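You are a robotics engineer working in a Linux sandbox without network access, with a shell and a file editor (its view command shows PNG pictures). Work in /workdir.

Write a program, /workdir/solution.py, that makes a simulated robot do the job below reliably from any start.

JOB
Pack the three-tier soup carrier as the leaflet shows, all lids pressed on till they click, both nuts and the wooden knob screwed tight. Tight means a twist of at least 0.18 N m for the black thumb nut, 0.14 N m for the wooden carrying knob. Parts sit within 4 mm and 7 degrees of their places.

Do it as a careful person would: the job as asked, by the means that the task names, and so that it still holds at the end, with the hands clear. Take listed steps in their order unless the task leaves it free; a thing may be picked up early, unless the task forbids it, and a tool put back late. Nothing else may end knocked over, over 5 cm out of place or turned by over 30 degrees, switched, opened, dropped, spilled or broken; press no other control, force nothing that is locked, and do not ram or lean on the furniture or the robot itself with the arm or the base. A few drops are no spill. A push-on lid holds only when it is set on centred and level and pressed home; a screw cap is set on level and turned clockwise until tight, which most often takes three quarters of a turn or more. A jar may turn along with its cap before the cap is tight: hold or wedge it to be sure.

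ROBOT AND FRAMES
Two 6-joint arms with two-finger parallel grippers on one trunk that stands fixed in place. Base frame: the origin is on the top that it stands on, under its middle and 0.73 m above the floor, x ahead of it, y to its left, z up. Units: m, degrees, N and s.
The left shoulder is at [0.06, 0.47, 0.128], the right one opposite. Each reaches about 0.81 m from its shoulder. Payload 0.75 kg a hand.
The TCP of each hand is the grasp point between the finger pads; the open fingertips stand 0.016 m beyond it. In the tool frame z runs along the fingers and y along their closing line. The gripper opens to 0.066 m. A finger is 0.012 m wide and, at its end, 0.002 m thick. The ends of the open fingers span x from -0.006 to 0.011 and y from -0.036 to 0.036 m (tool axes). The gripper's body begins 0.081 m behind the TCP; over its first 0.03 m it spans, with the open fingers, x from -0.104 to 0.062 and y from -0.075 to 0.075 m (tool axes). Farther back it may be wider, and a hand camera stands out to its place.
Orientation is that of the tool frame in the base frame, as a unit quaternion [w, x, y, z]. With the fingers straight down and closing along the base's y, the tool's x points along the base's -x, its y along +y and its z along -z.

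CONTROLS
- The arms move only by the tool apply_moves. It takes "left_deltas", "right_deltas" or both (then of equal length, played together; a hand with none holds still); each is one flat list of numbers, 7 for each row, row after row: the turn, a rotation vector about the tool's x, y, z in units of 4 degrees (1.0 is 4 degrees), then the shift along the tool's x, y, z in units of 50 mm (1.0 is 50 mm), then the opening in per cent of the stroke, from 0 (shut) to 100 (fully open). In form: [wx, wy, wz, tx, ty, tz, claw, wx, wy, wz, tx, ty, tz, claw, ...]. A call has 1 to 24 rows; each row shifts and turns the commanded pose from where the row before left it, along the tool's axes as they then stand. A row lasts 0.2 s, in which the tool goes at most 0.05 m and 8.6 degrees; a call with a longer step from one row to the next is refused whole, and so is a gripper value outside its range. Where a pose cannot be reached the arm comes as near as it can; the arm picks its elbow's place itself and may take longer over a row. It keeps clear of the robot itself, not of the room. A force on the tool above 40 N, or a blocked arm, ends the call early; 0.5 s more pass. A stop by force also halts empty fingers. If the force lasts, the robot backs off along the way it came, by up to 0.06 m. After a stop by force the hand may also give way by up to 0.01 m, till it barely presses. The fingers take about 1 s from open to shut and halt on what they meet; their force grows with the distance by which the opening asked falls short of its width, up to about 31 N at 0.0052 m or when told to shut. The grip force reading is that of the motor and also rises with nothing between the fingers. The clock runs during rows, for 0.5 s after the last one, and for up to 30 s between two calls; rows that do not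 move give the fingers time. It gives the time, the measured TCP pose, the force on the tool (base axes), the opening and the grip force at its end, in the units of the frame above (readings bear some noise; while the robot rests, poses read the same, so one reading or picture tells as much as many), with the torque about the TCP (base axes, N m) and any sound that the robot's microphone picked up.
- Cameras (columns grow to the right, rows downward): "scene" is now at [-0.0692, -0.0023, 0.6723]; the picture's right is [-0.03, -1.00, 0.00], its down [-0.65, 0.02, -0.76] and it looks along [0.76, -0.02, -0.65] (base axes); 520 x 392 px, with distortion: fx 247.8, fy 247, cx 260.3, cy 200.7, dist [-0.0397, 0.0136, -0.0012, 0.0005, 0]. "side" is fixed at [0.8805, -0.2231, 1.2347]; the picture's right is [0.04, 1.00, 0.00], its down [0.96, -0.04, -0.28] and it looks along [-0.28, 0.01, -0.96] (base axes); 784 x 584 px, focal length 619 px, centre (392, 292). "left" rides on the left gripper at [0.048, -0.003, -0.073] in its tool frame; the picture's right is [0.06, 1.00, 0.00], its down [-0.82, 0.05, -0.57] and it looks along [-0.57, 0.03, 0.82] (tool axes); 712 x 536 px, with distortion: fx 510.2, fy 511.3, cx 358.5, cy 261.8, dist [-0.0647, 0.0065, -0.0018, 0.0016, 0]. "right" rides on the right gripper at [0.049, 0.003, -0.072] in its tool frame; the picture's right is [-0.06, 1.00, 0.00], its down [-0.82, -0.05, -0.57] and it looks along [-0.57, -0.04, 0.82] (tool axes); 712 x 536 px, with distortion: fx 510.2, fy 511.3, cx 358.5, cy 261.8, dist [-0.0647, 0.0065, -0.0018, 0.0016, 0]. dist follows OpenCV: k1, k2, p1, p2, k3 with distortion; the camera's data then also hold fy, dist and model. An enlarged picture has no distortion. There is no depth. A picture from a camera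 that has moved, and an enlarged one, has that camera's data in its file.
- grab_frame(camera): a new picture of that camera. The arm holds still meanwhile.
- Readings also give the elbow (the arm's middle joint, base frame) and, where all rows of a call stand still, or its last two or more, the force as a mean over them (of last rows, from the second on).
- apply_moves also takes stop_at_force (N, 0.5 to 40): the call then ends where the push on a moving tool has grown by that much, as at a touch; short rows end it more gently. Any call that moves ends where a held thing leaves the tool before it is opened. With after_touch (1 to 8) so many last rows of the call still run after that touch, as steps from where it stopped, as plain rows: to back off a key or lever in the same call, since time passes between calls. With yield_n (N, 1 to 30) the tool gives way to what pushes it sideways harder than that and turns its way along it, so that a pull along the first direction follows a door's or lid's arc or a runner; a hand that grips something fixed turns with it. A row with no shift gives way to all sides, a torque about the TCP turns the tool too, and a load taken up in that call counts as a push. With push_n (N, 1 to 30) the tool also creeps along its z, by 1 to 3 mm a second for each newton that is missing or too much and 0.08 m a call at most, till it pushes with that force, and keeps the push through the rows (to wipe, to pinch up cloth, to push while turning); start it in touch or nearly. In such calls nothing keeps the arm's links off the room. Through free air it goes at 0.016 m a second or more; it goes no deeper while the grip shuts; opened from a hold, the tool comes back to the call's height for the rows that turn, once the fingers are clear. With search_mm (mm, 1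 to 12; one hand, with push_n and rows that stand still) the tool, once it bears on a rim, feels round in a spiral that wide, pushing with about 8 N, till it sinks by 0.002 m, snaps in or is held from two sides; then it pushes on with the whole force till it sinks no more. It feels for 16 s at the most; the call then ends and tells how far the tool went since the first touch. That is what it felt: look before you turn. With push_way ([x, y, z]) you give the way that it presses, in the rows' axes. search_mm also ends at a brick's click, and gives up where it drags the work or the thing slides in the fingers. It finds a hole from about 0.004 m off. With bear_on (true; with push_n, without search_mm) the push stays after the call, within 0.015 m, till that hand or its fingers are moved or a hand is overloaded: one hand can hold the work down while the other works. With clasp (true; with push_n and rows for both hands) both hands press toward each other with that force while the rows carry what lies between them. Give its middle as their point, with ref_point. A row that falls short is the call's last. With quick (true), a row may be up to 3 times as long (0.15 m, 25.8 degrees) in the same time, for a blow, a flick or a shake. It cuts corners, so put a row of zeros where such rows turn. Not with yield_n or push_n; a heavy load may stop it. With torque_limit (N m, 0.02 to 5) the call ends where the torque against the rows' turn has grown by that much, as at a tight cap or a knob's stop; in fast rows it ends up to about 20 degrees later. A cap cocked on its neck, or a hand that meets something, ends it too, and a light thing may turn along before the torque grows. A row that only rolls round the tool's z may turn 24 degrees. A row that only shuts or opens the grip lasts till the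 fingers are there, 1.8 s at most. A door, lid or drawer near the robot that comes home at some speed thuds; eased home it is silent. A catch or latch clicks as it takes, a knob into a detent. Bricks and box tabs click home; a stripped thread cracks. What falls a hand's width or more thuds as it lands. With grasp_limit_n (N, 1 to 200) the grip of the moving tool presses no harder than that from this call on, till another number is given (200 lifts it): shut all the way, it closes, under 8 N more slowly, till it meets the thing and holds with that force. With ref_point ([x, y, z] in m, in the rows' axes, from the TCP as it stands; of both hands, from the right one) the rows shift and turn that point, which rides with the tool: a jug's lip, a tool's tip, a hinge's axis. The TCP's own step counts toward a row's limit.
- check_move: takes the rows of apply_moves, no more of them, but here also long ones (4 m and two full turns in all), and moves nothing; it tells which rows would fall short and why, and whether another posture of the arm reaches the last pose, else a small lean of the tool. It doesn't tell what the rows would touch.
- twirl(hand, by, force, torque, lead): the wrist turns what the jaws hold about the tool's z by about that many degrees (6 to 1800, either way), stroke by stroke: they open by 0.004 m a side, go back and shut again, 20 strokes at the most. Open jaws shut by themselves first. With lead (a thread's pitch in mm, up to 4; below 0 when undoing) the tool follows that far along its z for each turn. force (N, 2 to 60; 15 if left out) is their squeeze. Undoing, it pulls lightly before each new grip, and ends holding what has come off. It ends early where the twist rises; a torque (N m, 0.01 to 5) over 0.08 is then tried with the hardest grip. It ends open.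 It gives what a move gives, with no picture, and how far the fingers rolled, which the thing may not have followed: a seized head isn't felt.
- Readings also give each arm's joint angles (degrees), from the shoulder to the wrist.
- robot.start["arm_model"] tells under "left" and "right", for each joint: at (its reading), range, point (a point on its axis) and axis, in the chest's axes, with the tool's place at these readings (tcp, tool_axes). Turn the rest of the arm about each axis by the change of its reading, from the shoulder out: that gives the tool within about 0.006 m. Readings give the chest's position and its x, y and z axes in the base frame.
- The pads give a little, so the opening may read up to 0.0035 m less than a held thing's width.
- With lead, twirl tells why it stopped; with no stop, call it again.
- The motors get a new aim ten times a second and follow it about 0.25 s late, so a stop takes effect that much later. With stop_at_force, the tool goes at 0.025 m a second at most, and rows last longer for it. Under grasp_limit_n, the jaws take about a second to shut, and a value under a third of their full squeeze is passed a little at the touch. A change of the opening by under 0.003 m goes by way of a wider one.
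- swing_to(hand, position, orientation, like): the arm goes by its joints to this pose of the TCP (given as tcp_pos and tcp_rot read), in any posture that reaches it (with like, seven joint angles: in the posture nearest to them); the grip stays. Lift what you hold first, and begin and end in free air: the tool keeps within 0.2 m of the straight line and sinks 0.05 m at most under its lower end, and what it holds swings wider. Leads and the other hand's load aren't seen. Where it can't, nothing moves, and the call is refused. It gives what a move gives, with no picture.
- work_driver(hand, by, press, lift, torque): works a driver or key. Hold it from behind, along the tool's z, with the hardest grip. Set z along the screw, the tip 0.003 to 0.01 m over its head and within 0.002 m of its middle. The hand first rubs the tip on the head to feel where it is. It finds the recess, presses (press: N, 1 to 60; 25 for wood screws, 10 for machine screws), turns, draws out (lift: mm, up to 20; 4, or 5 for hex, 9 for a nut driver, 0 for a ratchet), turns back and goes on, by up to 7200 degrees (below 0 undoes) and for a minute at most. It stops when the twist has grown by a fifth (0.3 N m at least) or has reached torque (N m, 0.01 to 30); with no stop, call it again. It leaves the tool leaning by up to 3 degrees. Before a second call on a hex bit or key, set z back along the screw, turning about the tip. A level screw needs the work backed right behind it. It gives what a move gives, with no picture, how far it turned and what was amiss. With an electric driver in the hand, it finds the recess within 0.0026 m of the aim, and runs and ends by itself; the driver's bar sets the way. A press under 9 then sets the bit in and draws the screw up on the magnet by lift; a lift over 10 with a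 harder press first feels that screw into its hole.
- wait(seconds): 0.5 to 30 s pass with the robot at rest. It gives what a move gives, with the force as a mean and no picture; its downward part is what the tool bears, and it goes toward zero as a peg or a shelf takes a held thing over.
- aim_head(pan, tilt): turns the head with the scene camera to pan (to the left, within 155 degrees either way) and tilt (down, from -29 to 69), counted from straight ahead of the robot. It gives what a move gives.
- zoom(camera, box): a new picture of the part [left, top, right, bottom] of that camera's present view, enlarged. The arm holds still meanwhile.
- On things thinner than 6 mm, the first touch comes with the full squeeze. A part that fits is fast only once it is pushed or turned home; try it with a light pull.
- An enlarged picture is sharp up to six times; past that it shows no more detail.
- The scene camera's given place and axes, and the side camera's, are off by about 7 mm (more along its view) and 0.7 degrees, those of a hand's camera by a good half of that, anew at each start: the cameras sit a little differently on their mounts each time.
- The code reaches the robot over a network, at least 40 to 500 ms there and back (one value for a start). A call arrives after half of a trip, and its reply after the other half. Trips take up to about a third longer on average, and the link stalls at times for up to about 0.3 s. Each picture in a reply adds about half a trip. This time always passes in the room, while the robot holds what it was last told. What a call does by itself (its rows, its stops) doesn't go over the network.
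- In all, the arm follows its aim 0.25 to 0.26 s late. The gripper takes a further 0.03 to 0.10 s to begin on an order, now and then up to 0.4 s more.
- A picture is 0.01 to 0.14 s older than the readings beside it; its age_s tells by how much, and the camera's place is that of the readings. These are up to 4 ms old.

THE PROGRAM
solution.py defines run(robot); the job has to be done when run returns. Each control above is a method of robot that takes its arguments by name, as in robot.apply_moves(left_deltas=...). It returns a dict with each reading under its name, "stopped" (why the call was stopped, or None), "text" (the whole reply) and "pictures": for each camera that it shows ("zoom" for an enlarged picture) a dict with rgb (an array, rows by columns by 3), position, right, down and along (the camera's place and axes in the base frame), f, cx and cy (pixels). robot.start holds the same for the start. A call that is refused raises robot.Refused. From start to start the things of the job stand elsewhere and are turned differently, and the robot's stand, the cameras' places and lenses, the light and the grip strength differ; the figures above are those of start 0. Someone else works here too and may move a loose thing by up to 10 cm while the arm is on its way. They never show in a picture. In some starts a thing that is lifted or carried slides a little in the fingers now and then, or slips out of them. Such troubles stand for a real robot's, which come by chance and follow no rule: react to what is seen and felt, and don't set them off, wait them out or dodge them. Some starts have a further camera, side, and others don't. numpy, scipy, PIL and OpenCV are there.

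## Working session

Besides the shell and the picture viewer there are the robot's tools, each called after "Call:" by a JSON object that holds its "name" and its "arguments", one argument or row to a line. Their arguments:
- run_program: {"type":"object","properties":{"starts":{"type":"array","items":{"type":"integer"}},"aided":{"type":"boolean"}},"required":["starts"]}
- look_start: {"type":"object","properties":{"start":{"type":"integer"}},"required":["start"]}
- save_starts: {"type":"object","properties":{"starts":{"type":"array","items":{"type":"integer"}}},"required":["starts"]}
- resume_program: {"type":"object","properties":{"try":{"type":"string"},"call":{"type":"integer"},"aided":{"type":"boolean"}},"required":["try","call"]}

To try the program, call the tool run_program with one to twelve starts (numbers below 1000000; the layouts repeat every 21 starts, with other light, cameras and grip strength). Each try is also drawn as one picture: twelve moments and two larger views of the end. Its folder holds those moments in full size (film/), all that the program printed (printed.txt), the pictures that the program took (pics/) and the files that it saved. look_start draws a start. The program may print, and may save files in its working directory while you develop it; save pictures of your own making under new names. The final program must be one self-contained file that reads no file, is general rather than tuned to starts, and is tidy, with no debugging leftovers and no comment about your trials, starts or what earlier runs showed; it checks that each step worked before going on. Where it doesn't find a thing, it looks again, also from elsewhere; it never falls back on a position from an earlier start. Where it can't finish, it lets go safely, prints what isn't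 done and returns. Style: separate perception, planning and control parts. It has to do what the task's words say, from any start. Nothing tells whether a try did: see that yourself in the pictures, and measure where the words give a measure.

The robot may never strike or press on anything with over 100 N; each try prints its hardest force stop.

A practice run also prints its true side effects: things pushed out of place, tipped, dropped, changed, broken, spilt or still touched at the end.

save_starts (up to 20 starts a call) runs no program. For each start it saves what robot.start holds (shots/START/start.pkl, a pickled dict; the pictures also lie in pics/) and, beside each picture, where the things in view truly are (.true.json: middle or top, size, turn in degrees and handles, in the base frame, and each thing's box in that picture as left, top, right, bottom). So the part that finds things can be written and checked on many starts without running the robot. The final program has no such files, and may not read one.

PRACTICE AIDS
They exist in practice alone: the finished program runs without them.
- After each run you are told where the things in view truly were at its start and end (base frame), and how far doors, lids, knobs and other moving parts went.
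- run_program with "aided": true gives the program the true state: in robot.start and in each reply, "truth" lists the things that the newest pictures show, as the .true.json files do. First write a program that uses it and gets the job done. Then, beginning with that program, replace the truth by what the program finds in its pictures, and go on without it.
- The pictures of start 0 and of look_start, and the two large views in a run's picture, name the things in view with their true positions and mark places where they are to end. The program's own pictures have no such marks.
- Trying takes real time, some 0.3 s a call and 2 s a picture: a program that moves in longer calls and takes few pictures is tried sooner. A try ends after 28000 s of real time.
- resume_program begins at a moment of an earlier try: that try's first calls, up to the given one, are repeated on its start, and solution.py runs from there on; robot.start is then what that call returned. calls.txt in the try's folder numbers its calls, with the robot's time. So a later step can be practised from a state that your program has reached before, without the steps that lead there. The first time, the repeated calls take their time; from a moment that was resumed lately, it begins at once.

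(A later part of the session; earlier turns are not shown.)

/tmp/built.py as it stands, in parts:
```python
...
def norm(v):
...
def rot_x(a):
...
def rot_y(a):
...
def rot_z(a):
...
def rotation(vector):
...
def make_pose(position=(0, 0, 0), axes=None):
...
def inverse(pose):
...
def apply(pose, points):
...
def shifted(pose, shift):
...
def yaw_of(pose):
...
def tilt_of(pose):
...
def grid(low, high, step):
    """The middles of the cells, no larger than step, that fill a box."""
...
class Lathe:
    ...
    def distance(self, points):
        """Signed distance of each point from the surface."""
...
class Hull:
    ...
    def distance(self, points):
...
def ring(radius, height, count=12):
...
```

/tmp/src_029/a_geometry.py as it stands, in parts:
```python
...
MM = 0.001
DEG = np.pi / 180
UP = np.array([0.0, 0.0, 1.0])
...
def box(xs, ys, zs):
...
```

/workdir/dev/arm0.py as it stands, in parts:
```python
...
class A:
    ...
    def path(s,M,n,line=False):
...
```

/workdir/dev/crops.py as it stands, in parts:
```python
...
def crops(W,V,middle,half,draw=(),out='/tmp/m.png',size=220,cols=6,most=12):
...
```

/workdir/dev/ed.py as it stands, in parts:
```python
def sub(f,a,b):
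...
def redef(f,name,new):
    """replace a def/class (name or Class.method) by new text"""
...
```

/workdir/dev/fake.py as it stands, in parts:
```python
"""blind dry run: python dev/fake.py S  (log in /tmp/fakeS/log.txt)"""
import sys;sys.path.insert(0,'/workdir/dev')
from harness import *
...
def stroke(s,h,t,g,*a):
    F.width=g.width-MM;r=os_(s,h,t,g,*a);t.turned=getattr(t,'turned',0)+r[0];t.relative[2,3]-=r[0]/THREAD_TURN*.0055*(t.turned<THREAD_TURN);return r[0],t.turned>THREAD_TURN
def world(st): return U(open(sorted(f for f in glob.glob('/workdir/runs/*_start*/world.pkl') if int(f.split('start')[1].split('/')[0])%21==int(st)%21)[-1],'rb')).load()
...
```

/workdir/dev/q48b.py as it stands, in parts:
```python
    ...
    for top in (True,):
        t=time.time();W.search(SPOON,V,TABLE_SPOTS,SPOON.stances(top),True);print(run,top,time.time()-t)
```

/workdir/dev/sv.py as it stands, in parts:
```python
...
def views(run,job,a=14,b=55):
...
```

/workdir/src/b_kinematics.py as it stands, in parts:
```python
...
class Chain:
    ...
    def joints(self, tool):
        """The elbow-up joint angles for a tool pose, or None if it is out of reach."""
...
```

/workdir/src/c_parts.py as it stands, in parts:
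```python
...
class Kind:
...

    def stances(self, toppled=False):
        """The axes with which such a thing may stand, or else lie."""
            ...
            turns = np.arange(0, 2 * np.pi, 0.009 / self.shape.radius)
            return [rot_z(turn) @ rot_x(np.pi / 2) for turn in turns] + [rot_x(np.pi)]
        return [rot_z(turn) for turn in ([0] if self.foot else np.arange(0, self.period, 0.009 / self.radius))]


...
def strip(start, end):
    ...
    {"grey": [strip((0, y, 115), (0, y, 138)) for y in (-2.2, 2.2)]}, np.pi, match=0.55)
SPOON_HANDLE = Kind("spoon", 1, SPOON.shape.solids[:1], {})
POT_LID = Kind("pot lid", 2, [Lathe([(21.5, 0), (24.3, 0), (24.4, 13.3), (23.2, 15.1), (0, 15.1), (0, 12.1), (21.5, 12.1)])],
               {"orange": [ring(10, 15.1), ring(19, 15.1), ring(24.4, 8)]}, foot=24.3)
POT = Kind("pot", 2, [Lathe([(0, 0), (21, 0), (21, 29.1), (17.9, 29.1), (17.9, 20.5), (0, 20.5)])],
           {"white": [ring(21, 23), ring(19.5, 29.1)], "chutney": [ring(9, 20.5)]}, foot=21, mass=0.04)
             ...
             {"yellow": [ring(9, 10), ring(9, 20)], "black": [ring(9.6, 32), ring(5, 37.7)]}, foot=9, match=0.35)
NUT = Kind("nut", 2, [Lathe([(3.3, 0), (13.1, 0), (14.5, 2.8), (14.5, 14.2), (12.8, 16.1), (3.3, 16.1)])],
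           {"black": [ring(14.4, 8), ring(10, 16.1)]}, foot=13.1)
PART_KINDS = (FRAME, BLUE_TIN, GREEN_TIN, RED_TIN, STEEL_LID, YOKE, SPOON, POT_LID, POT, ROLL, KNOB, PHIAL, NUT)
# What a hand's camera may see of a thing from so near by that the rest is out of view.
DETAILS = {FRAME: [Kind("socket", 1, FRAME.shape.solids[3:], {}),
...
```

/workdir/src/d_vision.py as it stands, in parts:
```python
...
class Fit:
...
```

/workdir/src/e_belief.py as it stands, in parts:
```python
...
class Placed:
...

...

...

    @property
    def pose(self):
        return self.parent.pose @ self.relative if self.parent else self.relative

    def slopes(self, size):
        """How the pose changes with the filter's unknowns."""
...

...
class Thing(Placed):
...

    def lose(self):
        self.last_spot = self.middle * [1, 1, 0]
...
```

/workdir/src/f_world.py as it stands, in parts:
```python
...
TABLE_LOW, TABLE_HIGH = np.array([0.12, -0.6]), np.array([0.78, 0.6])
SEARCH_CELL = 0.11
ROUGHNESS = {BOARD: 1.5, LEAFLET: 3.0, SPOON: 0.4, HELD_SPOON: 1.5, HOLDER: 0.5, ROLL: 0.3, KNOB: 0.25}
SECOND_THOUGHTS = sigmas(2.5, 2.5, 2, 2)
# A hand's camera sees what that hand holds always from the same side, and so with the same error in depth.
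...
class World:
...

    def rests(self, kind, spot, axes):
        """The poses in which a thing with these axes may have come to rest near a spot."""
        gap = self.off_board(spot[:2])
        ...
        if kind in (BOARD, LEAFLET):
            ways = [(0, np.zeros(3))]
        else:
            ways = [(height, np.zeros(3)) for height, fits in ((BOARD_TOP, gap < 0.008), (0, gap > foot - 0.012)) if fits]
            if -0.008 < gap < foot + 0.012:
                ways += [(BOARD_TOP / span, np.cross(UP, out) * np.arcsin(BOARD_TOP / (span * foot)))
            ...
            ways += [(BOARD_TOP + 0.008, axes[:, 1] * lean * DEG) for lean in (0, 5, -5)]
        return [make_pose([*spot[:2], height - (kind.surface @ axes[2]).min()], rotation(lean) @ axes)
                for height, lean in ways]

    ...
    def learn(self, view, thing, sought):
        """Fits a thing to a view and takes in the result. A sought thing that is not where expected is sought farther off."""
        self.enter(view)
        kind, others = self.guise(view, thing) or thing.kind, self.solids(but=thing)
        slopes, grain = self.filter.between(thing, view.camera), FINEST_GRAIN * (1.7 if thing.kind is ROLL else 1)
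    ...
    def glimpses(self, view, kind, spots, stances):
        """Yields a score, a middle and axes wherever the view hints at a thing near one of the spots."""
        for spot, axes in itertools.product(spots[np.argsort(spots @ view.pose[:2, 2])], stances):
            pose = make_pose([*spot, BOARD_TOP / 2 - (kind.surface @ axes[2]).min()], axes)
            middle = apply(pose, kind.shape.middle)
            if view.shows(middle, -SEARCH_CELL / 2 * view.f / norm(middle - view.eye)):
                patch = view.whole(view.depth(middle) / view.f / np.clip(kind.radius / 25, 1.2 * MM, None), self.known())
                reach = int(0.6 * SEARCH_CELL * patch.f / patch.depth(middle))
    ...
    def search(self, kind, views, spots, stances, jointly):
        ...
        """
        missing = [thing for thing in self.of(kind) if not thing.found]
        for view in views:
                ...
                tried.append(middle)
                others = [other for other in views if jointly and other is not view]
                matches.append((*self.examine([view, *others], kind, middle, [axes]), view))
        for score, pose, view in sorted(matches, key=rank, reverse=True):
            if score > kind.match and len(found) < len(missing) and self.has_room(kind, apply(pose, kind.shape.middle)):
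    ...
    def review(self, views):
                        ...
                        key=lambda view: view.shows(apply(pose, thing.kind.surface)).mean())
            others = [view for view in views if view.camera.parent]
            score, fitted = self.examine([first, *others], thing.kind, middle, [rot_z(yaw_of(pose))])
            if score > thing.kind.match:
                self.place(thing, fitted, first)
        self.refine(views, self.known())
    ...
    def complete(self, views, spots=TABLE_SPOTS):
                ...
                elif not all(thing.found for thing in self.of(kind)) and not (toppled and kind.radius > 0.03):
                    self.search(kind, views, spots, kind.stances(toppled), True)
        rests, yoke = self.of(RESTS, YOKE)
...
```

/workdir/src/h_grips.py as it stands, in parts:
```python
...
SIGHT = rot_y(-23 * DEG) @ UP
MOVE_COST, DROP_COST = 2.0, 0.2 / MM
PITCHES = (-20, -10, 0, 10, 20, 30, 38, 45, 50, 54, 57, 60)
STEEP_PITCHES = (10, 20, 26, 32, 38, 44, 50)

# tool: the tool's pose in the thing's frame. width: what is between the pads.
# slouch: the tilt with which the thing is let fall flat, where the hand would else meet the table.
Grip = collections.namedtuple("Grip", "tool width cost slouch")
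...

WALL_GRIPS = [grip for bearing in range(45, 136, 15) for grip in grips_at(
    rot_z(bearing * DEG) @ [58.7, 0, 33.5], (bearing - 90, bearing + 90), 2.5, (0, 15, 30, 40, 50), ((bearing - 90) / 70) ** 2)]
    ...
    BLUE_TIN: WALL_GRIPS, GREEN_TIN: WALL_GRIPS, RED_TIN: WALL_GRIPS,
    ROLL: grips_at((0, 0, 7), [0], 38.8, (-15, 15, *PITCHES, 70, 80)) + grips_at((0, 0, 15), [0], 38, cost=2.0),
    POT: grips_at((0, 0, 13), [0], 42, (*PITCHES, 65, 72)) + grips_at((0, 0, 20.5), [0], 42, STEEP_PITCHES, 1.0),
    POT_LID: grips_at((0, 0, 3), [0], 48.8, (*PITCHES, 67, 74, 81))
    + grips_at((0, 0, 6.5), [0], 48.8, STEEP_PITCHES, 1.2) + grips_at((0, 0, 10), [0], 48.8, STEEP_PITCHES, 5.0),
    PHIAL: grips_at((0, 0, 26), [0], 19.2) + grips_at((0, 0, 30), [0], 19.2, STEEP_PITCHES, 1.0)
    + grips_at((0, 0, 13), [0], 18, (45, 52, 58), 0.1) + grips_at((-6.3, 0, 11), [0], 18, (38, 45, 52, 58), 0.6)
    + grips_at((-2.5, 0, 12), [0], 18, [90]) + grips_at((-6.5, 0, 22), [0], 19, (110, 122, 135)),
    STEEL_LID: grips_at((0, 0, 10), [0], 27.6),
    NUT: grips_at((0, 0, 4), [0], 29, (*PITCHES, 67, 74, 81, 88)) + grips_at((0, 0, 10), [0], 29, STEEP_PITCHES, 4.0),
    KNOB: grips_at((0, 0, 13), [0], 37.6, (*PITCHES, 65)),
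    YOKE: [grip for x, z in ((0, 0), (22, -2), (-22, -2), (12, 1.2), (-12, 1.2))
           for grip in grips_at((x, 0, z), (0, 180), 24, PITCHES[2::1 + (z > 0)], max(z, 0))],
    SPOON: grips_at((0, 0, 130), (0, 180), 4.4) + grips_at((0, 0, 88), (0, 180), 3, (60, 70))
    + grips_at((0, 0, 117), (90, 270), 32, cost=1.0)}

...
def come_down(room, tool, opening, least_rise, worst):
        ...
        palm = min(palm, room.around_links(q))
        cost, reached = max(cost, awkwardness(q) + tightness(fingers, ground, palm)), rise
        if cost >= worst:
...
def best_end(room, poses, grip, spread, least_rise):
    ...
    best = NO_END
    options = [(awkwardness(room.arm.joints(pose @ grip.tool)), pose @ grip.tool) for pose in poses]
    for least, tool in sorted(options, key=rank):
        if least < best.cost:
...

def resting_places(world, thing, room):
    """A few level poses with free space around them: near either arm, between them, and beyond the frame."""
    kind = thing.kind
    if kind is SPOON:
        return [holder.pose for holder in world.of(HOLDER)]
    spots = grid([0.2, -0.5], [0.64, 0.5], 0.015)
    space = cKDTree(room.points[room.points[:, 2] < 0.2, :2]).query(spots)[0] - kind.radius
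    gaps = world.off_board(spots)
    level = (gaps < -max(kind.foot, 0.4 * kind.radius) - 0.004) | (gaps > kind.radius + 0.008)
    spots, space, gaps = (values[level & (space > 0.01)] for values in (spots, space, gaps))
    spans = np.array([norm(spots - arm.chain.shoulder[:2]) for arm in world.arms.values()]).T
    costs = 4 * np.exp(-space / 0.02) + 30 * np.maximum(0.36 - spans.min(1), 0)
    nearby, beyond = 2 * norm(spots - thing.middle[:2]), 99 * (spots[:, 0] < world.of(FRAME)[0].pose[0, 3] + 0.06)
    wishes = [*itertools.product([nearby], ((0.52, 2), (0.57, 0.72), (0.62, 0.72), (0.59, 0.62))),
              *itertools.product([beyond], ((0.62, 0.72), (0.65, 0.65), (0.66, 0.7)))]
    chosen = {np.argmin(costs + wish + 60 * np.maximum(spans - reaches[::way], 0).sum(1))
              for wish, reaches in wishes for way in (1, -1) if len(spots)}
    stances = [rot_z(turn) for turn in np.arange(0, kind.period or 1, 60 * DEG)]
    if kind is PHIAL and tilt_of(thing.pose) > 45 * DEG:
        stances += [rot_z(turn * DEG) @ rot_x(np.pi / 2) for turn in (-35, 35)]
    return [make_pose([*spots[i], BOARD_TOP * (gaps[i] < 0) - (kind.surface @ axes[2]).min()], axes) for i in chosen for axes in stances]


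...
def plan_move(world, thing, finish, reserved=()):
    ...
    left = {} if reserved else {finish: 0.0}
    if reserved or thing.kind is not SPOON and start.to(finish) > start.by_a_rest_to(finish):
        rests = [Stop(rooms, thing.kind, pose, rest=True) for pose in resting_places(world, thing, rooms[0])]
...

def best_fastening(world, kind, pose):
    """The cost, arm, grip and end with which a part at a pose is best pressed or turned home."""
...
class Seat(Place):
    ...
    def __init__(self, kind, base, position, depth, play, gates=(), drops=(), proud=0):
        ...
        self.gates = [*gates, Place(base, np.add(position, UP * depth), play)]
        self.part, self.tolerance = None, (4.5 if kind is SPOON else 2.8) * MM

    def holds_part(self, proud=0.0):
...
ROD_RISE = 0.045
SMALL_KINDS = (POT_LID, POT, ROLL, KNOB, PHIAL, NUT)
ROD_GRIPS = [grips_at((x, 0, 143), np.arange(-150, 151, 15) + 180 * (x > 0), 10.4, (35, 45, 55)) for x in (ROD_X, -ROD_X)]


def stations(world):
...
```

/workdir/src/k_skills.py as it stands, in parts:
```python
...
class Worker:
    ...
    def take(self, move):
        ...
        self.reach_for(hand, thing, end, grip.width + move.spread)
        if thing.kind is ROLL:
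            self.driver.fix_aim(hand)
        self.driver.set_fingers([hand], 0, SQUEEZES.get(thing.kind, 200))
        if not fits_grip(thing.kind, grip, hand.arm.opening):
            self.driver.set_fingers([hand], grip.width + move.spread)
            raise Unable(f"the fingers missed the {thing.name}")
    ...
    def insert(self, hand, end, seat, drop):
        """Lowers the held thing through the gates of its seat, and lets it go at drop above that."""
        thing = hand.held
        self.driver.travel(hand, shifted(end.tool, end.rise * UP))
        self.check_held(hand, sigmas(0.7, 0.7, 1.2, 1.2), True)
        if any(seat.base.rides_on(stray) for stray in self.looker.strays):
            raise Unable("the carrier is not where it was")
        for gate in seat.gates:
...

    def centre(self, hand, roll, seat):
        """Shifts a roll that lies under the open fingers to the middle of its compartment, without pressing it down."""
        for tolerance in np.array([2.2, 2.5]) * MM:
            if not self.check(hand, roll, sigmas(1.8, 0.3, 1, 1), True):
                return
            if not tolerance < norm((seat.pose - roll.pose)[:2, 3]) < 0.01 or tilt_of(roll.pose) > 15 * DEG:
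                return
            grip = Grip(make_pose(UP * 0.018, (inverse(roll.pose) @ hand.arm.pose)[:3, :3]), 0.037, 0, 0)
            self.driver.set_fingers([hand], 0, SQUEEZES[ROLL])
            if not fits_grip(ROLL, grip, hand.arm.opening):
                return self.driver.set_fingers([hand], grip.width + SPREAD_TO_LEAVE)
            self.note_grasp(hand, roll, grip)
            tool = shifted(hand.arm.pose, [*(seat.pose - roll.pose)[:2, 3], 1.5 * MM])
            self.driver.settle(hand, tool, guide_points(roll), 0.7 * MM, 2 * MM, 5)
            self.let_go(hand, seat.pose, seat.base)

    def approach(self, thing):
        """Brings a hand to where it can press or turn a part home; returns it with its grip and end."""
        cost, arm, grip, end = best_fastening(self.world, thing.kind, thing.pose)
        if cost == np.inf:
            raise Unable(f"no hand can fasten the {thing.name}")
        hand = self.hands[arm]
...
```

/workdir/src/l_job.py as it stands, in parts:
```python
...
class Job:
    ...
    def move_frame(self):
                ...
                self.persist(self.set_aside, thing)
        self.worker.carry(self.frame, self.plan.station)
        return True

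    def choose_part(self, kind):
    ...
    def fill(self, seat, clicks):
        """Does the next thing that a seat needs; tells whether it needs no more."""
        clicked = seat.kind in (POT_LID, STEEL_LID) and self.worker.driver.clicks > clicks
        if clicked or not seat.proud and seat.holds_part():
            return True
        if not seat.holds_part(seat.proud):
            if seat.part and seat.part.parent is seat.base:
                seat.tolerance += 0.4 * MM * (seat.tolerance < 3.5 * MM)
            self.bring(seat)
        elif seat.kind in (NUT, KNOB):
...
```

```bash
cd /workdir; cat > /tmp/e2.py <<'E'
import sys;sys.path.insert(0,'/workdir/dev')
from ed import *
# --- parts
sub('c','(14.5, 2.8), (14.5, 14.2), (12.8, 16.1), (3.3, 16.1)])','(14.5, 2.8), (14.5, 13.7), (12.9, 16.1), (3.3, 16.1)])')
sub('c','''            return [rot_z(turn) @ rot_x(np.pi / 2) for turn in turns] + [rot_x(np.pi)]''',
'''            return [rot_z(turn) @ rot_x(np.pi / 2) for turn in turns] + [rot_x(np.pi)] * (self not in (NUT, SPOON_HEAD))''')
sub('c','''SPOON_HANDLE = Kind("spoon", 1, SPOON.shape.solids[:1], {})
''','''SPOON_HANDLE = Kind("spoon", 1, SPOON.shape.solids[:1], {})
SPOON_HEAD = Kind("spoon", 1, [box((-5.9, 5.9), (-1.5, 1.5), (70, 104)), SPOON.shape.solids[1]],
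                  {"steel": [strip((0, y, 75), (0, y, 138)) for y in (-2.2, 2.2)]}, np.pi, match=0.45)
''')
sub('c','''# What a hand's camera may see''','''SMALL_KINDS = (POT_LID, POT, ROLL, KNOB, PHIAL, NUT)
# The heights at which something that falls onto the topmost part of the carrier comes to rest.
SHELVES = {FRAME: [8], BLUE_TIN: [4, 24.4, 46], GREEN_TIN: [4, 22.5, 46], RED_TIN: [47], STEEL_LID: [7, 25]}
# What a hand's camera may see''')
sub('h','SMALL_KINDS = (POT_LID, POT, ROLL, KNOB, PHIAL, NUT)\n','')
sub('e','''    def lose(self):''','''    @property
    def toppled(self):
        return tilt_of(self.pose) > 45 * DEG

    def lose(self):''')
# --- world
sub('f','''    def rests(self, kind, spot, axes):
''','''    def shelves(self, kind):
        """The middles of the levels in and on the carrier at which a thing of a kind may lie."""
        tops = [thing for thing in self.of(*SHELVES) if thing.seated and thing.found][-1:]
        middles = [apply(top.pose, UP * height * MM) for top in tops for height in SHELVES[top.kind]]
        return middles if kind in SMALL_KINDS else middles[-1:]

    def in_carrier(self, kind, middle):
        return any(norm((middle - shelf)[:2]) < 0.055 and middle[2] > shelf[2] for shelf in self.shelves(kind))

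    def rests(self, kind, spot, axes):
''')
sub('f','''            ways = [(0, np.zeros(3))]
        else:''','''            ways = [(0, np.zeros(3))]
        elif self.in_carrier(kind, spot):
            ways = [(shelf[2], np.zeros(3)) for shelf in self.shelves(kind)]
        else:''')
sub('f','''        for spot, axes in itertools.product(spots[np.argsort(spots @ view.pose[:2, 2])], stances):
            pose = make_pose([*spot, BOARD_TOP / 2 - (kind.surface @ axes[2]).min()], axes)
''','''        grounds = [(*spot, BOARD_TOP / 2) for spot in spots[np.argsort(spots @ view.pose[:2, 2])]] + self.shelves(kind)
        for ground, axes in itertools.product(grounds, stances):
            pose = kind.resting_on(ground, axes)
''')
sub('f','near one of the spots."""\n        grounds','near one of the spots or in the carrier."""\n        grounds')
sub('f','np.clip(kind.radius / 25, 1.2 * MM, None)','max(kind.radius / 25, 1.2 * MM)')
sub('c','''    def stances(self, toppled=False):''','''    def resting_on(self, ground, axes):
        """The pose with these axes that has the thing on a point of the ground."""
        middle = axes[:2, 2] * self.shape.middle[2]
        return make_pose(ground - np.r_[middle, (self.surface @ axes[2]).min()], axes)

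    def stances(self, toppled=False):''')
sub('f','''        return [make_pose([*spot[:2], height - (kind.surface @ axes[2]).min()], rotation(lean) @ axes)
                for height, lean in ways]''','''        return [make_pose([*spot[:2], height], rotation(lean)) @ kind.resting_on(np.zeros(3), axes) for height, lean in ways]''')
redef('f','World.has_room','''
    def true_stance(self, views, kind, score, pose):
        """The pose of a match, unless a small thing that has toppled there matches clearly better."""
        if kind not in SMALL_KINDS or score > SURE_MATCH:
            return pose
        toppled = self.examine(views, kind, apply(pose, kind.shape.middle), kind.stances(True))
        return max((1.1 * score, pose), toppled, key=rank)[1]

    def has_room(self, kind, middle):
        points = middle + grid([-0.6] * 3, [0.6] * 3, 0.4) * (kind.shape.high - kind.shape.middle).min()
        points = np.vstack([points, middle + ring(kind.shape.high[:2].min() / MM / 2, 0, 8)])
        hollow = self.in_carrier(kind, middle)
        others = [(thing.kind.shape if hollow and thing.kind is not kind else thing.kind.bulk, thing.pose)
                  for thing in self.known() if thing.kind not in (BOARD, HOLDER, RESTS) or kind is BOARD]
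        return all(shape.distance(apply(inverse(pose), points), 0.01) > 0 for shape, pose in others)
''')
sub('f','''SEARCH_CELL = 0.11
''','''SEARCH_CELL = 0.11
SURE_MATCH = 0.58
''')
sub('f','missing = [thing for thing in self.of(kind) if not thing.found]','missing = [thing for thing in self.things if thing.name == kind.name and not thing.found]')
sub('f','''                others = [other for other in views if jointly and other is not view]
                matches.append((*self.examine([view, *others], kind, middle, [axes]), view))
        for score, pose, view in sorted(matches, key=rank, reverse=True):''','''                used = [view, *(other for other in views if jointly and other is not view)]
                matches.append((*self.examine(used, kind, middle, [axes]), used))
        for score, pose, used in sorted(matches, key=rank, reverse=True):''')
sub('f','''                self.enter(view)
                self.place(found[-1], pose, view)''','''                self.enter(used[0])
                self.place(found[-1], self.true_stance(used, kind, score, pose) if jointly else pose, used[0])''')
sub('f','''            others = [view for view in views if view.camera.parent]
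            score, fitted = self.examine([first, *others], thing.kind, middle, [rot_z(yaw_of(pose))])
            if score > thing.kind.match:
                self.place(thing, fitted, first)''','''            used = [first, *(view for view in views if view.camera.parent)]
            score, fitted = self.examine(used, thing.kind, middle, [rot_z(yaw_of(pose))])
            if score > thing.kind.match:
                self.place(thing, self.true_stance(used, thing.kind, score, fitted), first)''')
sub('f','''                    self.search(kind, views, spots, kind.stances(toppled), True)''','''                    guise = SPOON_HEAD if kind is SPOON and toppled else kind
                    self.search(guise, views, spots, guise.stances(toppled), True)''')
# --- grips
sub('h','''WALL_GRIPS = [''','''def turning_grips(kind, height, width, yaw=0):
    """Grips from all around a point of a thing's axis, with which it is turned by a right angle at a time."""
    grips, spot = [], UP * height * MM
    for pitch in TURNING_PITCHES:
        axes = rot_z(yaw * DEG) @ rot_y(np.pi - pitch * DEG)
        ways = np.sign(axes[:, 2].round(6))
        tips = ((FINGER_CORNERS[:4] - PAD) @ axes.T * ways).max(0)
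        depths = np.where(ways > 0, kind.shape.high - spot, spot - kind.shape.low) - TIP_HEIGHT
        grips.append(Grip(make_pose(spot - ways * np.maximum(tips - depths, 0) - axes @ PAD, axes), width * MM, 6.0, 0))
    return grips


WALL_GRIPS = [''')
sub('h','''STEEP_PITCHES = (10, 20, 26, 32, 38, 44, 50)
''','''STEEP_PITCHES = (10, 20, 26, 32, 38, 44, 50)
TURNING_PITCHES = (-160, -135, -125, -70, -55, -45, 35, 45, 110, 135, 145, 180)
TIP_HEIGHT = 3.5 * MM
''')
sub('h','''grips_at((0, 0, 15), [0], 38, cost=2.0),
    POT: grips_at((0, 0, 13), [0], 42, (*PITCHES, 65, 72)) + grips_at((0, 0, 20.5), [0], 42, STEEP_PITCHES, 1.0),
    POT_LID: grips_at((0, 0, 3), [0], 48.8, (*PITCHES, 67, 74, 81))
''','''grips_at((0, 0, 15), [0], 38, cost=2.0)
    + turning_grips(ROLL, 14, 38.8),
    POT: grips_at((0, 0, 13), [0], 42, (*PITCHES, 65, 72)) + grips_at((0, 0, 20.5), [0], 42, STEEP_PITCHES, 1.0)
    + turning_grips(POT, 17, 42),
    POT_LID: grips_at((0, 0, 3), [0], 48.8, (*PITCHES, 67, 74, 81)) + turning_grips(POT_LID, 7.5, 48.8)
''')
sub('h','''(110, 122, 135)),
''','''(110, 122, 135))
    + turning_grips(PHIAL, 20, 18),
''')
sub('h','''STEEP_PITCHES, 4.0),
    KNOB: grips_at((0, 0, 13), [0], 37.6, (*PITCHES, 65)),''','''STEEP_PITCHES, 4.0)
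    + turning_grips(NUT, 8, 29),
    KNOB: grips_at((0, 0, 13), [0], 37.6, (*PITCHES, 65)) + turning_grips(KNOB, 20, 37.6),''')
sub('h','''(90, 270), 32, cost=1.0)}''','''(90, 270), 32, cost=1.0) + turning_grips(SPOON, 92, 11.8, 90)}''')
sub('h','''        cost, reached = max(cost, awkwardness(q) + tightness(fingers, ground, palm)), rise''','''        cost, reached = max(cost, awkwardness(q) + tightness(fingers, ground, palm) + SLANT_COST * tool[2, 1] ** 2), rise''')
sub('h','MOVE_COST, DROP_COST = 2.0, 0.2 / MM','MOVE_COST, DROP_COST, SLANT_COST = 2.0, 0.2 / MM, 12.0')
sub('h','''    options = [(awkwardness(room.arm.joints(pose @ grip.tool)), pose @ grip.tool) for pose in poses]
''','''    options = [(awkwardness(room.arm.joints(tool)), tool) for tool in poses @ grip.tool if tool[2, 2] < 0.05 and abs(tool[2, 1]) < 0.6]
''')
redef('h','resting_places','''
def resting_places(world, thing, room):
    """A few level poses with free space around them: near either arm, between them, and beyond the frame."""
    kind = thing.kind
    spots = grid([0.2, -0.5], [0.64, 0.5], 0.015)
    space = cKDTree(room.points[room.points[:, 2] < 0.2, :2]).query(spots)[0]
    radius = max(kind.radius, thing.toppled * kind.height / 2)
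    gaps = world.off_board(spots)
    level = (gaps < -max(kind.foot, 0.4 * radius) - 0.004) | (gaps > radius + 0.008)
    spots, space, gaps = (values[level & (space > radius + 0.01)] for values in (spots, space - radius, gaps))
    spans = np.array([norm(spots - arm.chain.shoulder[:2]) for arm in world.arms.values()]).T
    costs = 4 * np.exp(-space / 0.02) + 30 * np.maximum(0.36 - spans.min(1), 0)
    nearby, beyond = 2 * norm(spots - thing.middle[:2]), 99 * (spots[:, 0] < world.of(FRAME)[0].pose[0, 3] + 0.06)
    wishes = [*itertools.product([nearby], ((0.52, 2), (0.57, 0.72), (0.62, 0.72), (0.59, 0.62))),
              *itertools.product([beyond], ((0.62, 0.72), (0.65, 0.65), (0.66, 0.7)))]
    chosen = {np.argmin(costs + wish + 60 * np.maximum(spans - reaches[::way], 0).sum(1))
              for wish, reaches in wishes for way in (1, -1) if len(spots)}
    stances = [rot_z(turn) for turn in np.arange(0, kind.period or 1, 60 * DEG) if kind is not SPOON]
    stances += [rot_z(turn * DEG) @ rot_x(np.pi / 2) for turn in (-145, -90, -35, 35, 90, 145) if thing.toppled]
    return [*(holder.pose for holder in world.of(HOLDER) if kind is SPOON),
            *(kind.resting_on([*spots[i], BOARD_TOP * (gaps[i] < 0)], axes) for i in chosen for axes in stances)]
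''')
sub('h','if reserved or thing.kind is not SPOON and start.to(finish)','if reserved or start.to(finish)')
sub('h','''        self.part, self.tolerance = None, (4.5 if kind is SPOON else 2.8) * MM
''','''        self.part, self.tolerance = None, {YOKE: 7, SPOON: 5.5, PHIAL: 4}.get(kind, 2.8) * MM
''')
# --- skills
sub('k','''        if thing.kind is ROLL:
            self.driver.fix_aim(hand)
        self.driver.set_fingers([hand], 0, SQUEEZES.get(thing.kind, 200))''','''        if thing.kind is ROLL:
            self.driver.fix_aim(hand)
        elif thing.kind is SPOON and thing.toppled:
            self.driver.sink(hand, TIP_HEIGHT + 2 * MM)
        self.driver.set_fingers([hand], 0, SQUEEZES.get(thing.kind, 200))''')
sub('k','''        thing = hand.held
        if thing.kind is SPOON:
            return self.insert(hand, end, spoon_seat(self.world.of(HOLDER)[0], (0, 0, 0)), 4 * MM)
        goal = end.tool @ thing.relative
''','''        thing, goal = hand.held, end.tool @ hand.held.relative
        if thing.kind is SPOON and tilt_of(goal) < 45 * DEG:
            return self.insert(hand, end, spoon_seat(self.world.of(HOLDER)[0], (0, 0, 0)), 4 * MM)
''')
redef('k','Worker.centre','''
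    def centre(self, hand, roll, seat):
        """Shifts a roll that lies under the open fingers to the middle of its compartment, without pressing it down."""
        for tolerance in np.array([2.3, 2.7]) * MM:
            if not self.check(hand, roll, sigmas(1.8, 0.3, 1, 1), True):
                return
            if not tolerance < norm((seat.pose - roll.pose)[:2, 3]) < 0.01 or tilt_of(roll.pose) > 15 * DEG:
                return
            if (tool := plan_regrip(self.world, hand.arm, roll)) is None:
                return
            self.driver.settle(hand, tool, [PAD], MM, MM, 3)
            grip = Grip(make_pose(UP * 0.018, (inverse(roll.pose) @ hand.arm.pose)[:3, :3]), 0.037, 0, 0)
            self.driver.fix_aim(hand)
            self.driver.set_fingers([hand], 0, SQUEEZES[ROLL])
            if not fits_grip(ROLL, grip, hand.arm.opening):
                return self.driver.set_fingers([hand], grip.width + SPREAD_TO_LEAVE)
            self.note_grasp(hand, roll, grip)
            tool = shifted(hand.arm.pose, [*(seat.pose - roll.pose)[:2, 3], 1.5 * MM])
            self.driver.settle(hand, tool, guide_points(roll), 0.7 * MM, 2 * MM, 5)
            self.let_go(hand, seat.pose, seat.base)
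''')
sub('h','''def best_fastening(world, kind, pose):''','''def plan_regrip(world, arm, roll):
    """The tool pose nearby that has the open fingers lowest and most squarely around a roll, or None."""
    room, tips = Room(world, arm, roll), apply(arm.pose, FINGER_CORNERS)[:, 2].min()
    aside = (roll.middle - apply(arm.pose, PAD))[:2]
    tools = (shifted(arm.pose, [*(share * aside), roll.pose[2, 3] + height - tips])
             for share in (1, 0.5) for height in np.arange(14, 22.1, 2) * MM)
    return next((tool for tool in tools if tightness(*room.around_hand(tool, arm.opening)) < 5), None)


def best_fastening(world, kind, pose):''')
# --- job
sub('l','''        self.worker.carry(self.frame, self.plan.station)
        return True''','''        self.worker.carry(self.frame, self.plan.station)
        self.frame.seated = True
        return True''')
sub('l','''        clicked = seat.kind in (POT_LID, STEEL_LID) and self.worker.driver.clicks > clicks
''','''        there = seat.part and seat.part.found and norm((seat.part.pose - seat.pose)[:3, 3]) < 0.015
        if there and seat.part.parent is not seat.base:
            self.world.filter.attach(seat.part, seat.base)
        clicked = there and seat.kind in (POT_LID, STEEL_LID) and self.worker.driver.clicks > clicks
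''')
sub('l','''            if seat.part and seat.part.parent is seat.base:
                seat.tolerance += 0.4 * MM * (seat.tolerance < 3.5 * MM)
''','''            if there and (seat.kind is not ROLL or seat.tolerance < 3.5 * MM):
                seat.tolerance += 0.4 * MM
''')
E
python /tmp/e2.py && grep -n "def attach" -A12 src/e_belief.py; grep -n "^def finger_shape" -A8 src/b_kinematics.py; sed -i 's/r\[0\],t.turned>THREAD_TURN/r[0],t.turned>THREAD_TURN/' dev/fake.py; time ./fk 19 8 11 3
```

```text
196:    def attach(self, thing, parent):
197-        """Makes a thing ride with a new parent from where it is."""
198-        origin = parent.pose if parent else np.eye(4)
199-        transition = np.eye(self.size)
200-        transition[thing.slots] = np.kron(np.eye(2), origin[:3, :3].T) @ self.between(thing, parent)
201-        self.covariance = transition @ self.covariance @ transition.T
202-        thing.relative, thing.parent = inverse(origin) @ thing.pose, parent
203-
204-    def update(self, slopes, prior, change, information):
205-        """Takes in a change that was fitted under a prior, with the information that the fit had."""
206-        cross = self.covariance @ slopes.T
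207-        correction = cross @ np.linalg.solve(prior, change)
208-        gained = cross @ np.linalg.solve(np.eye(len(change)) + information @ prior, information) @ cross.T
28:def finger_shape(sign):
29-    corners = [[(x, sign * y, z) for x in xs for y in ys] for z, xs, ys in FINGER_SECTIONS]
30-    return Shape(Hull(np.vstack(corners[:2])), Hull(np.vstack(corners[1:])))
31-
32-
33-def slab(outline, half_width):
34-    return Hull([(x, y, z) for x, z in outline for y in (-half_width, half_width)])
35-
36-
19 calls 918 cpu 87 moves 26 strokes 46 ['s', 'b'] {}
8 calls 792 cpu 260 moves 27 strokes 31 ['b'] {}
eat.part = seat.part if seat.part and seat.part.found else self.choose_part(seat.kind)
                                                                        ~~~~~~~~~~~~~~~~^^^^^^^^^^^
  File "/workdir/src/l_job.py", line 58, in choose_part
    return next((thing for thing in things[:-1] if first_stop(self.world, thing).costs.min() < 5), things[-1])
                                                                                                   ~~~~~~^^^^
IndexError: list index out of range

11 calls 978 cpu 329 moves 24 strokes 65 ['s'] {}
real	6m56.937s
user	12m30.434s
sys	0m2.820s
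```

```bash
cd /workdir; grep -E "MOVE (knob|phial)" /tmp/fake19/log.txt /tmp/fake8/log.txt /tmp/fake11/log.txt | cut -c1-190; python - <<'E'
import sys;sys.path.insert(0,'/workdir/dev')
from ed import *
sub('h','(-145, -90, -35, 35, 90, 145)','(-145, -35, 35, 145)')
E
cat dev/top.py; cat dev/off.py | head -30; ls shots | tr '\n' ' '
```

```text
/tmp/fake19/log.txt:14 32s MOVE phial right pitch 10 at [0.6 0.0 42.9] cost 0.1/7.8 [327.7 -91.4 0.2] tilt 0 -> [486.0 -238.8 9.0] rest
/tmp/fake19/log.txt:349 815s MOVE phial right pitch 0 at [2.0 0.0 41.5] cost 0.1/4.0 [486.0 -239.9 8.6] tilt 0 -> [353.6 -71.4 58.0] SEAT
/tmp/fake19/log.txt:365 847s MOVE phial left pitch 26 at [-1.7 0.0 48.0] cost 0.3/6.1 [646.2 205.7 9.1] tilt 0 -> [398.9 -7.9 62.0] SEAT
/tmp/fake19/log.txt:718 1539s MOVE knob left pitch -125 at [5.4 0.0 13.8] cost 1.0/13.6 [632.0 508.4 34.1] tilt 180 -> [564.3 506.4 18.8] rest
/tmp/fake19/log.txt:736 1593s MOVE knob left pitch 65 at [-6.4 0.0 27.9] cost 0.6/3.8 [561.6 503.9 18.7] tilt 90 -> [377.3 -41.5 180.7] SEAT
/tmp/fake8/log.txt:283 657s MOVE phial left pitch 45 at [-4.2 0.0 43.5] cost 0.5/10.8 [696.3 205.3 9.0] tilt 0 -> [544.7 -29.9 0.0] rest
/tmp/fake8/log.txt:298 693s MOVE phial right pitch 30 at [-2.3 0.0 44.0] cost 1.2/7.5 [544.2 -30.5 0.2] tilt 0 -> [515.3 -223.9 9.0] rest
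/tmp/fake8/log.txt:314 734s MOVE phial right pitch 0 at [2.0 0.0 41.5] cost 0.2/3.9 [512.4 -225.1 9.0] tilt 0 -> [371.7 -119.6 58.0] SEAT
/tmp/fake8/log.txt:330 765s MOVE phial left pitch 122 at [-14.3 0.0 21.6] cost 5.2/25.2 [704.5 244.1 9.2] tilt 91 -> [328.8 194.0 9.5] rest
/tmp/fake8/log.txt:349 811s MOVE phial left pitch 58 at [-12.0 0.0 27.0] cost 1.9/13.6 [326.7 196.0 9.7] tilt 90 -> [530.0 -74.6 0.0] rest
/tmp/fake8/log.txt:365 851s MOVE phial right pitch 10 at [0.6 0.0 42.9] cost 1.5/7.1 [529.9 -75.4 0.0] tilt 0 -> [416.9 -56.0 58.0] SEAT
/tmp/fake8/log.txt:695 1551s MOVE knob left pitch 38 at [-3.3 0.0 30.9] cost 0.3/3.0 [649.4 255.7 9.0] tilt 0 -> [393.6 -87.3 180.7] SEAT
/tmp/fake11/log.txt:272 610s MOVE phial left pitch 110 at [-14.7 0.0 25.3] cost 0.8/16.4 [362.5 244.8 8.9] tilt 90 -> [401.9 283.1 18.5] rest
/tmp/fake11/log.txt:290 658s MOVE phial left pitch 45 at [-10.5 0.0 28.5] cost 1.2/11.2 [402.1 284.9 18.3] tilt 90 -> [471.3 119.4 0.0] rest
/tmp/fake11/log.txt:306 700s MOVE phial left pitch 20 at [-0.9 0.0 47.7] cost 0.1/6.5 [469.4 120.9 -0.2] tilt 0 -> [380.5 -17.5 66.1] SEAT
/tmp/fake11/log.txt:322 732s MOVE phial left pitch 60 at [-5.9 0.0 41.7] cost 0.8/12.2 [583.3 184.7 9.0] tilt 0 -> [544.7 -29.9 0.0] rest
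/tmp/fake11/log.txt:335 765s MOVE phial right pitch 50 at [-4.8 0.0 47.0] cost 1.6/7.3 [547.9 -10.6 0.0] tilt 0 -> [458.5 -18.3 58.1] SEAT
/tmp/fake11/log.txt:666 1422s MOVE knob right pitch 57 at [-5.6 0.0 29.2] cost 3.1/6.2 [680.5 -32.0 -0.1] tilt 0 -> [417.5 -17.6 180.7] SEAT
from rv import *
import fake
COL={FRAME:(120,120,120),BLUE_TIN:(255,80,0),GREEN_TIN:(0,160,0),RED_TIN:(0,0,255),POT_LID:(0,140,255),POT:(200,200,0),ROLL:(60,120,180),PHIAL:(255,0,255),NUT:(0,0,0),KNOB:(20,40,120)}
def top(W,label,extra=()):
    k=480;im=np.full((330,560,3),255,np.uint8);px=lambda p:np.rint(np.c_[280-p[:,1]*k,(0.8-p[:,0])*k]).astype(int)
    for t in W.known():
        p=px(apply(t.pose,t.kind.skin if t.kind not in (BOARD,LEAFLET) else t.kind.surface))
        if t.kind in(BOARD,LEAFLET): cv2.polylines(im,[cv2.convexHull(p.astype(np.int32))],True,(150,190,210))
        else:
            p=p[(p[:,0]>=0)&(p[:,0]<560)&(p[:,1]>=0)&(p[:,1]<330)];im[p[:,1],p[:,0]]=COL.get(t.kind,(170,170,170))
        if t.kind is FRAME:
            for q in px(apply(t.pose,np.array([[74,0,0],[-74,0,0],[0,-74,0]])*MM)): cv2.circle(im,tuple(map(int,q)),3,0,-1)
    for a in W.arms.values():
        for r in(.55,.65): cv2.circle(im,tuple(map(int,px(a.chain.shoulder[None])[0])),int(r*k),(200,230,200))
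    for p in extra:
        cv2.circle(im,tuple(map(int,px(p[None,:3,3])[0])),int(.086*k),(0,0,200))
        for q in px(apply(p,np.array([[74,0,0],[-74,0,0]])*MM)): cv2.circle(im,tuple(map(int,q)),3,(0,0,200),-1)
    cv2.putText(im,str(label),(5,20),0,.7,0);return im
def J(s): return U(open(f'/tmp/fake{s}/job.pkl','rb')).load()
if __name__=='__main__':
    ims=[top((j:=J(s)).world,s,[j.plan.station]) for s in sys.argv[1:]];ims+=[ims[0]*0]*(-len(ims)%3)
    cv2.imwrite('/tmp/m.png',np.vstack([np.hstack(ims[i:i+3]) for i in range(0,len(ims),3)]))
import os;os.environ['OMP_NUM_THREADS']=os.environ['OPENBLAS_NUM_THREADS']='1'
import sys,time;sys.path.insert(0,'/workdir/dev');sys.path.insert(0,'/workdir/src')
from f_world import *
import k0,pickle
from stair import fq
from tr import truth
cv2.setNumThreads(1)
def load(s):
    st,log=pickle.load(open(f'/workdir/runs/009_start{s}/log.pkl','rb'))
    arms={h:ArmModel(Chain(k0.SH[h]),fq(st,h)) for h in SIDES}
    cams={h:Camera(h,inverse(arms[h].pose)@read_camera_pose(st['pictures'][h]),arms[h]) for h in SIDES}
    cams['scene']=Camera('scene',read_camera_pose(log[3]['r']['pictures']['scene']))
    V=[]
    for l in log:
        r=l['r']
        if 'clock' in r: po={h:(fq(r,h),r[h+'_opening']) for h in SIDES}
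        if l['tag'][:3] in('pic','zoo'): V.append(View(list(r['pictures'].values())[0],cams[l['tag'].split()[1]],po))
    W=World(arms,cams);g=grid([.3,-.5],[.7,.5],.01);g=np.c_[g,0*g[:,0]]
    for c in cams.values(): c.table_colour=table_colour([v for v in V if v.camera is c],g)
    return W,V[:6],V[6:]
def draw(W,v,fits=None,sc=1):
    im=cv2.resize(v.rgb[...,::-1],None,fx=sc,fy=sc,interpolation=cv2.INTER_CUBIC);p=v.whole(1)
    for t in W.known():
        if not v.shows(apply(t.pose,t.kind.surface)).any(): continue
        _,px,_,_=p.outline(t.kind.shape,t.pose,W.solids(t),4/sc);f=fits and fits.get(t)
        c=(0,255,0) if not f or f.good else (0,0,255)
        for x,y in np.rint((px+.5)*sc-.5).astype(int): im[y,x]=c
        if len(px) and f: cv2.putText(im,f'{f.quality:.2f}/{f.surprise:.0f}',(px.mean(0)*sc).astype(int),0,.4,(255,0,0))
    v.scaled={}
    return im
0 1 10 11 12 13 14 15 16 17 18 19 2 20 21 29 3 4 5 6 7 8 9 
```

```bash
cd /workdir; sed -i 's/W.search(SPOON,V,TABLE_SPOTS,SPOON.stances(top),True)/W.search(SPOON_HEAD,V,TABLE_SPOTS,SPOON_HEAD.stances(top),True)/' dev/q48b.py; (./py dev/q48b.py > /tmp/a.txt 2>&1 &) ; ls -d runs/009_* | tr '\n' ' '; ./py dev/off4.py 8 11 19 2>&1 | tail -12; sleep 5; cat /tmp/a.txt
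```

```text
runs/009_start0 runs/009_start1 runs/009_start10 runs/009_start11 runs/009_start13 runs/009_start2 runs/009_start3 runs/009_start7 runs/009_start8 runs/009_start9    [-5.8 -8.1 -0.1] rms [0.6 0.5 0.4] []
Traceback (most recent call last):
  File "/workdir/dev/off4.py", line 23, in <module>
    W,H,V=survey(s);compare(W,truth(s))
          ~~~~~~^^^
  File "/workdir/dev/off4.py", line 14, in survey
    W,H,V=load(s);T=[time.time()];A=H[1:]+V
          ~~~~^^^
  File "/workdir/dev/off.py", line 9, in load
    st,log=pickle.load(open(f'/workdir/runs/009_start{s}/log.pkl','rb'))
                       ~~~~^^^^^^^^^^^^^^^^^^^^^^^^^^^^^^^^^^^^^^^^^^^^
FileNotFoundError: [Errno 2] No such file or directory: '/workdir/runs/009_start19/log.pkl'
  ex 1222_zoom.png [563.4  96.3   6.7] 148 -> 0.45 [576.3  95.7   2.5]
  ex 1222_zoom.png [564.7  96.2   6.7] 161 -> 0.37 [571.2  95.5   2.2]
  ex 1208_right.png [568.5  79.2   6.7] 148 -> 0.31 [570.0  84.9   2.4]
  ex 1208_right.png [570.5  82.1   6.7] 148 -> 0.31 [569.4  97.2   2.0]
  ex 1219_right.png [ 220.0 -136.5    6.7] -113 -> 0.37 [ 219.9 -131.2    2.2]
  ex 1217_right.png [ 229.5 -125.3    6.7] 86 -> 0.12 [ 228.5 -117.7    2.2]
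  ex 1208_right.png [558.8  58.8   6.7] 148 -> 0.31 [556.9  64.0   2.2]
  ex 1219_right.png [ 261.9 -154.7    6.7] 62 -> 0.26 [ 262.6 -153.6    2.1]
  ex 1225_zoom.png [ 259.1 -152.0    6.7] 62 -> 0.30 [ 262.1 -153.4    2.1]
  ex 1222_zoom.png [552.1  64.2   6.7] -14 -> 0.20 [559.9  67.1   2.0]
  ex 1215_right.png [552.4  85.4   6.7] -27 -> 0.20 [556.8  85.6   2.0]
  ex 1208_right.png [554.2 618.8   6.7] -88 -> 0.45 [553.9 633.6   2.2]
  ex 1219_right.png [ 217.3 -136.2    6.7] -113 -> 0.36 [ 217.6 -130.2    2.2]
037_start48 True 18.383780002593994
  ex 1377_right.png [537.9  -6.0   6.7] 49 -> 0.63 [538.2  -1.1   2.0]
  ex 1377_right.png [535.4  -7.7   6.7] 62 -> 0.37 [536.0  -4.0   2.1]
  ex 1377_right.png [477.0  40.5   6.7] -125 -> 0.36 [481.2  45.4   2.0]
  ex 1377_right.png [478.3  42.3   6.7] -138 -> 0.32 [481.3  50.6   2.2]
  ex 1387_right.png [232.4  12.2   6.7] -162 -> 0.00 False
  ex 1387_right.png [232.4  12.2   6.7] -175 -> 0.00 False
  ex 1393_zoom.png [ 226.3 -163.9    6.7] -113 -> 0.41 [ 228.8 -164.1    2.3]
  ex 1387_right.png [ 232.3 -168.9    6.7] -113 -> 0.43 [ 236.9 -168.4    2.3]
  ex 1387_right.png [263.2 -13.5   6.7] -150 -> 0.00 False
  ex 1391_zoom.png [530.2 -98.7   6.7] 37 -> 0.02 [551.8 -82.7   2.2]
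  ex 1387_right.png [254.1  -8.9   6.7] -175 -> 0.00 False
  ex 1377_right.png [494.7  28.3   6.7] 49 -> 0.37 [495.1  33.5   2.2]
  ex 1381_right.png [ 583.8 -667.8    6.7] -76 -> 0.34 [ 583.3 -676.5    2.0]
036_start23 True 20.97118306159973
```

```bash
cd /workdir; cat > dev/q48c.py <<'E'
from crops import *
run='037_start48';job=ck(run,1100);W=job.world;V=views(run,job,1200,1226);W.of(SPOON)[0].relative=None
for v in V: W.enter(v)
f=[v for v in V if '1222' in v.file]
s,p=W.examine(f+V,SPOON_HEAD,np.array([.5634,.0963,.0067]),[rot_z(148*DEG)@rot_x(np.pi/2)])
for v in V:
    F=Fit([v],SPOON_HEAD,p,np.diag(sigmas(3,1,1,3)**2),W.solids(),.7*MM)
    G=Fit([v],SPOON,p,np.diag(sigmas(3,1,1,3)**2),W.solids(),.7*MM)
    if F.seen: print(v.file[-14:],'%.2f %.2f %.2f'%(F.quality,F.seen,F.colour()),F.change/UN,'%.2f'%G.quality)
crops(W,V,apply(p,[0,0,.09]),.08,[(SPOON,p)],size=330,cols=4,most=8)
E
./py dev/q48c.py
```

```text
1208_right.png 0.34 0.81 0.94 [ 0.9 -0.6 -0.1  0.2 -0.1  2.0] 0.57
1215_right.png 0.69 0.53 0.92 [ 0.6  1.6  0.2  0.6 -0.3  0.7] 0.65
1217_right.png 0.66 0.19 0.75 [ 0.7  1.6  0.2  0.6 -0.3  0.8] 0.00
/1221_zoom.png 0.70 0.33 0.83 [ 0.1 -0.0  0.0 -0.0 -0.0  0.1] 0.71
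/1222_zoom.png 0.54 0.75 0.92 [ 0.7 -0.4  0.0 -0.0  0.1  0.4] 0.58
/1224_zoom.png 0.61 0.69 0.92 [ 1.1 -0.3  0.1 -0.0  0.0  0.4] 0.71
```

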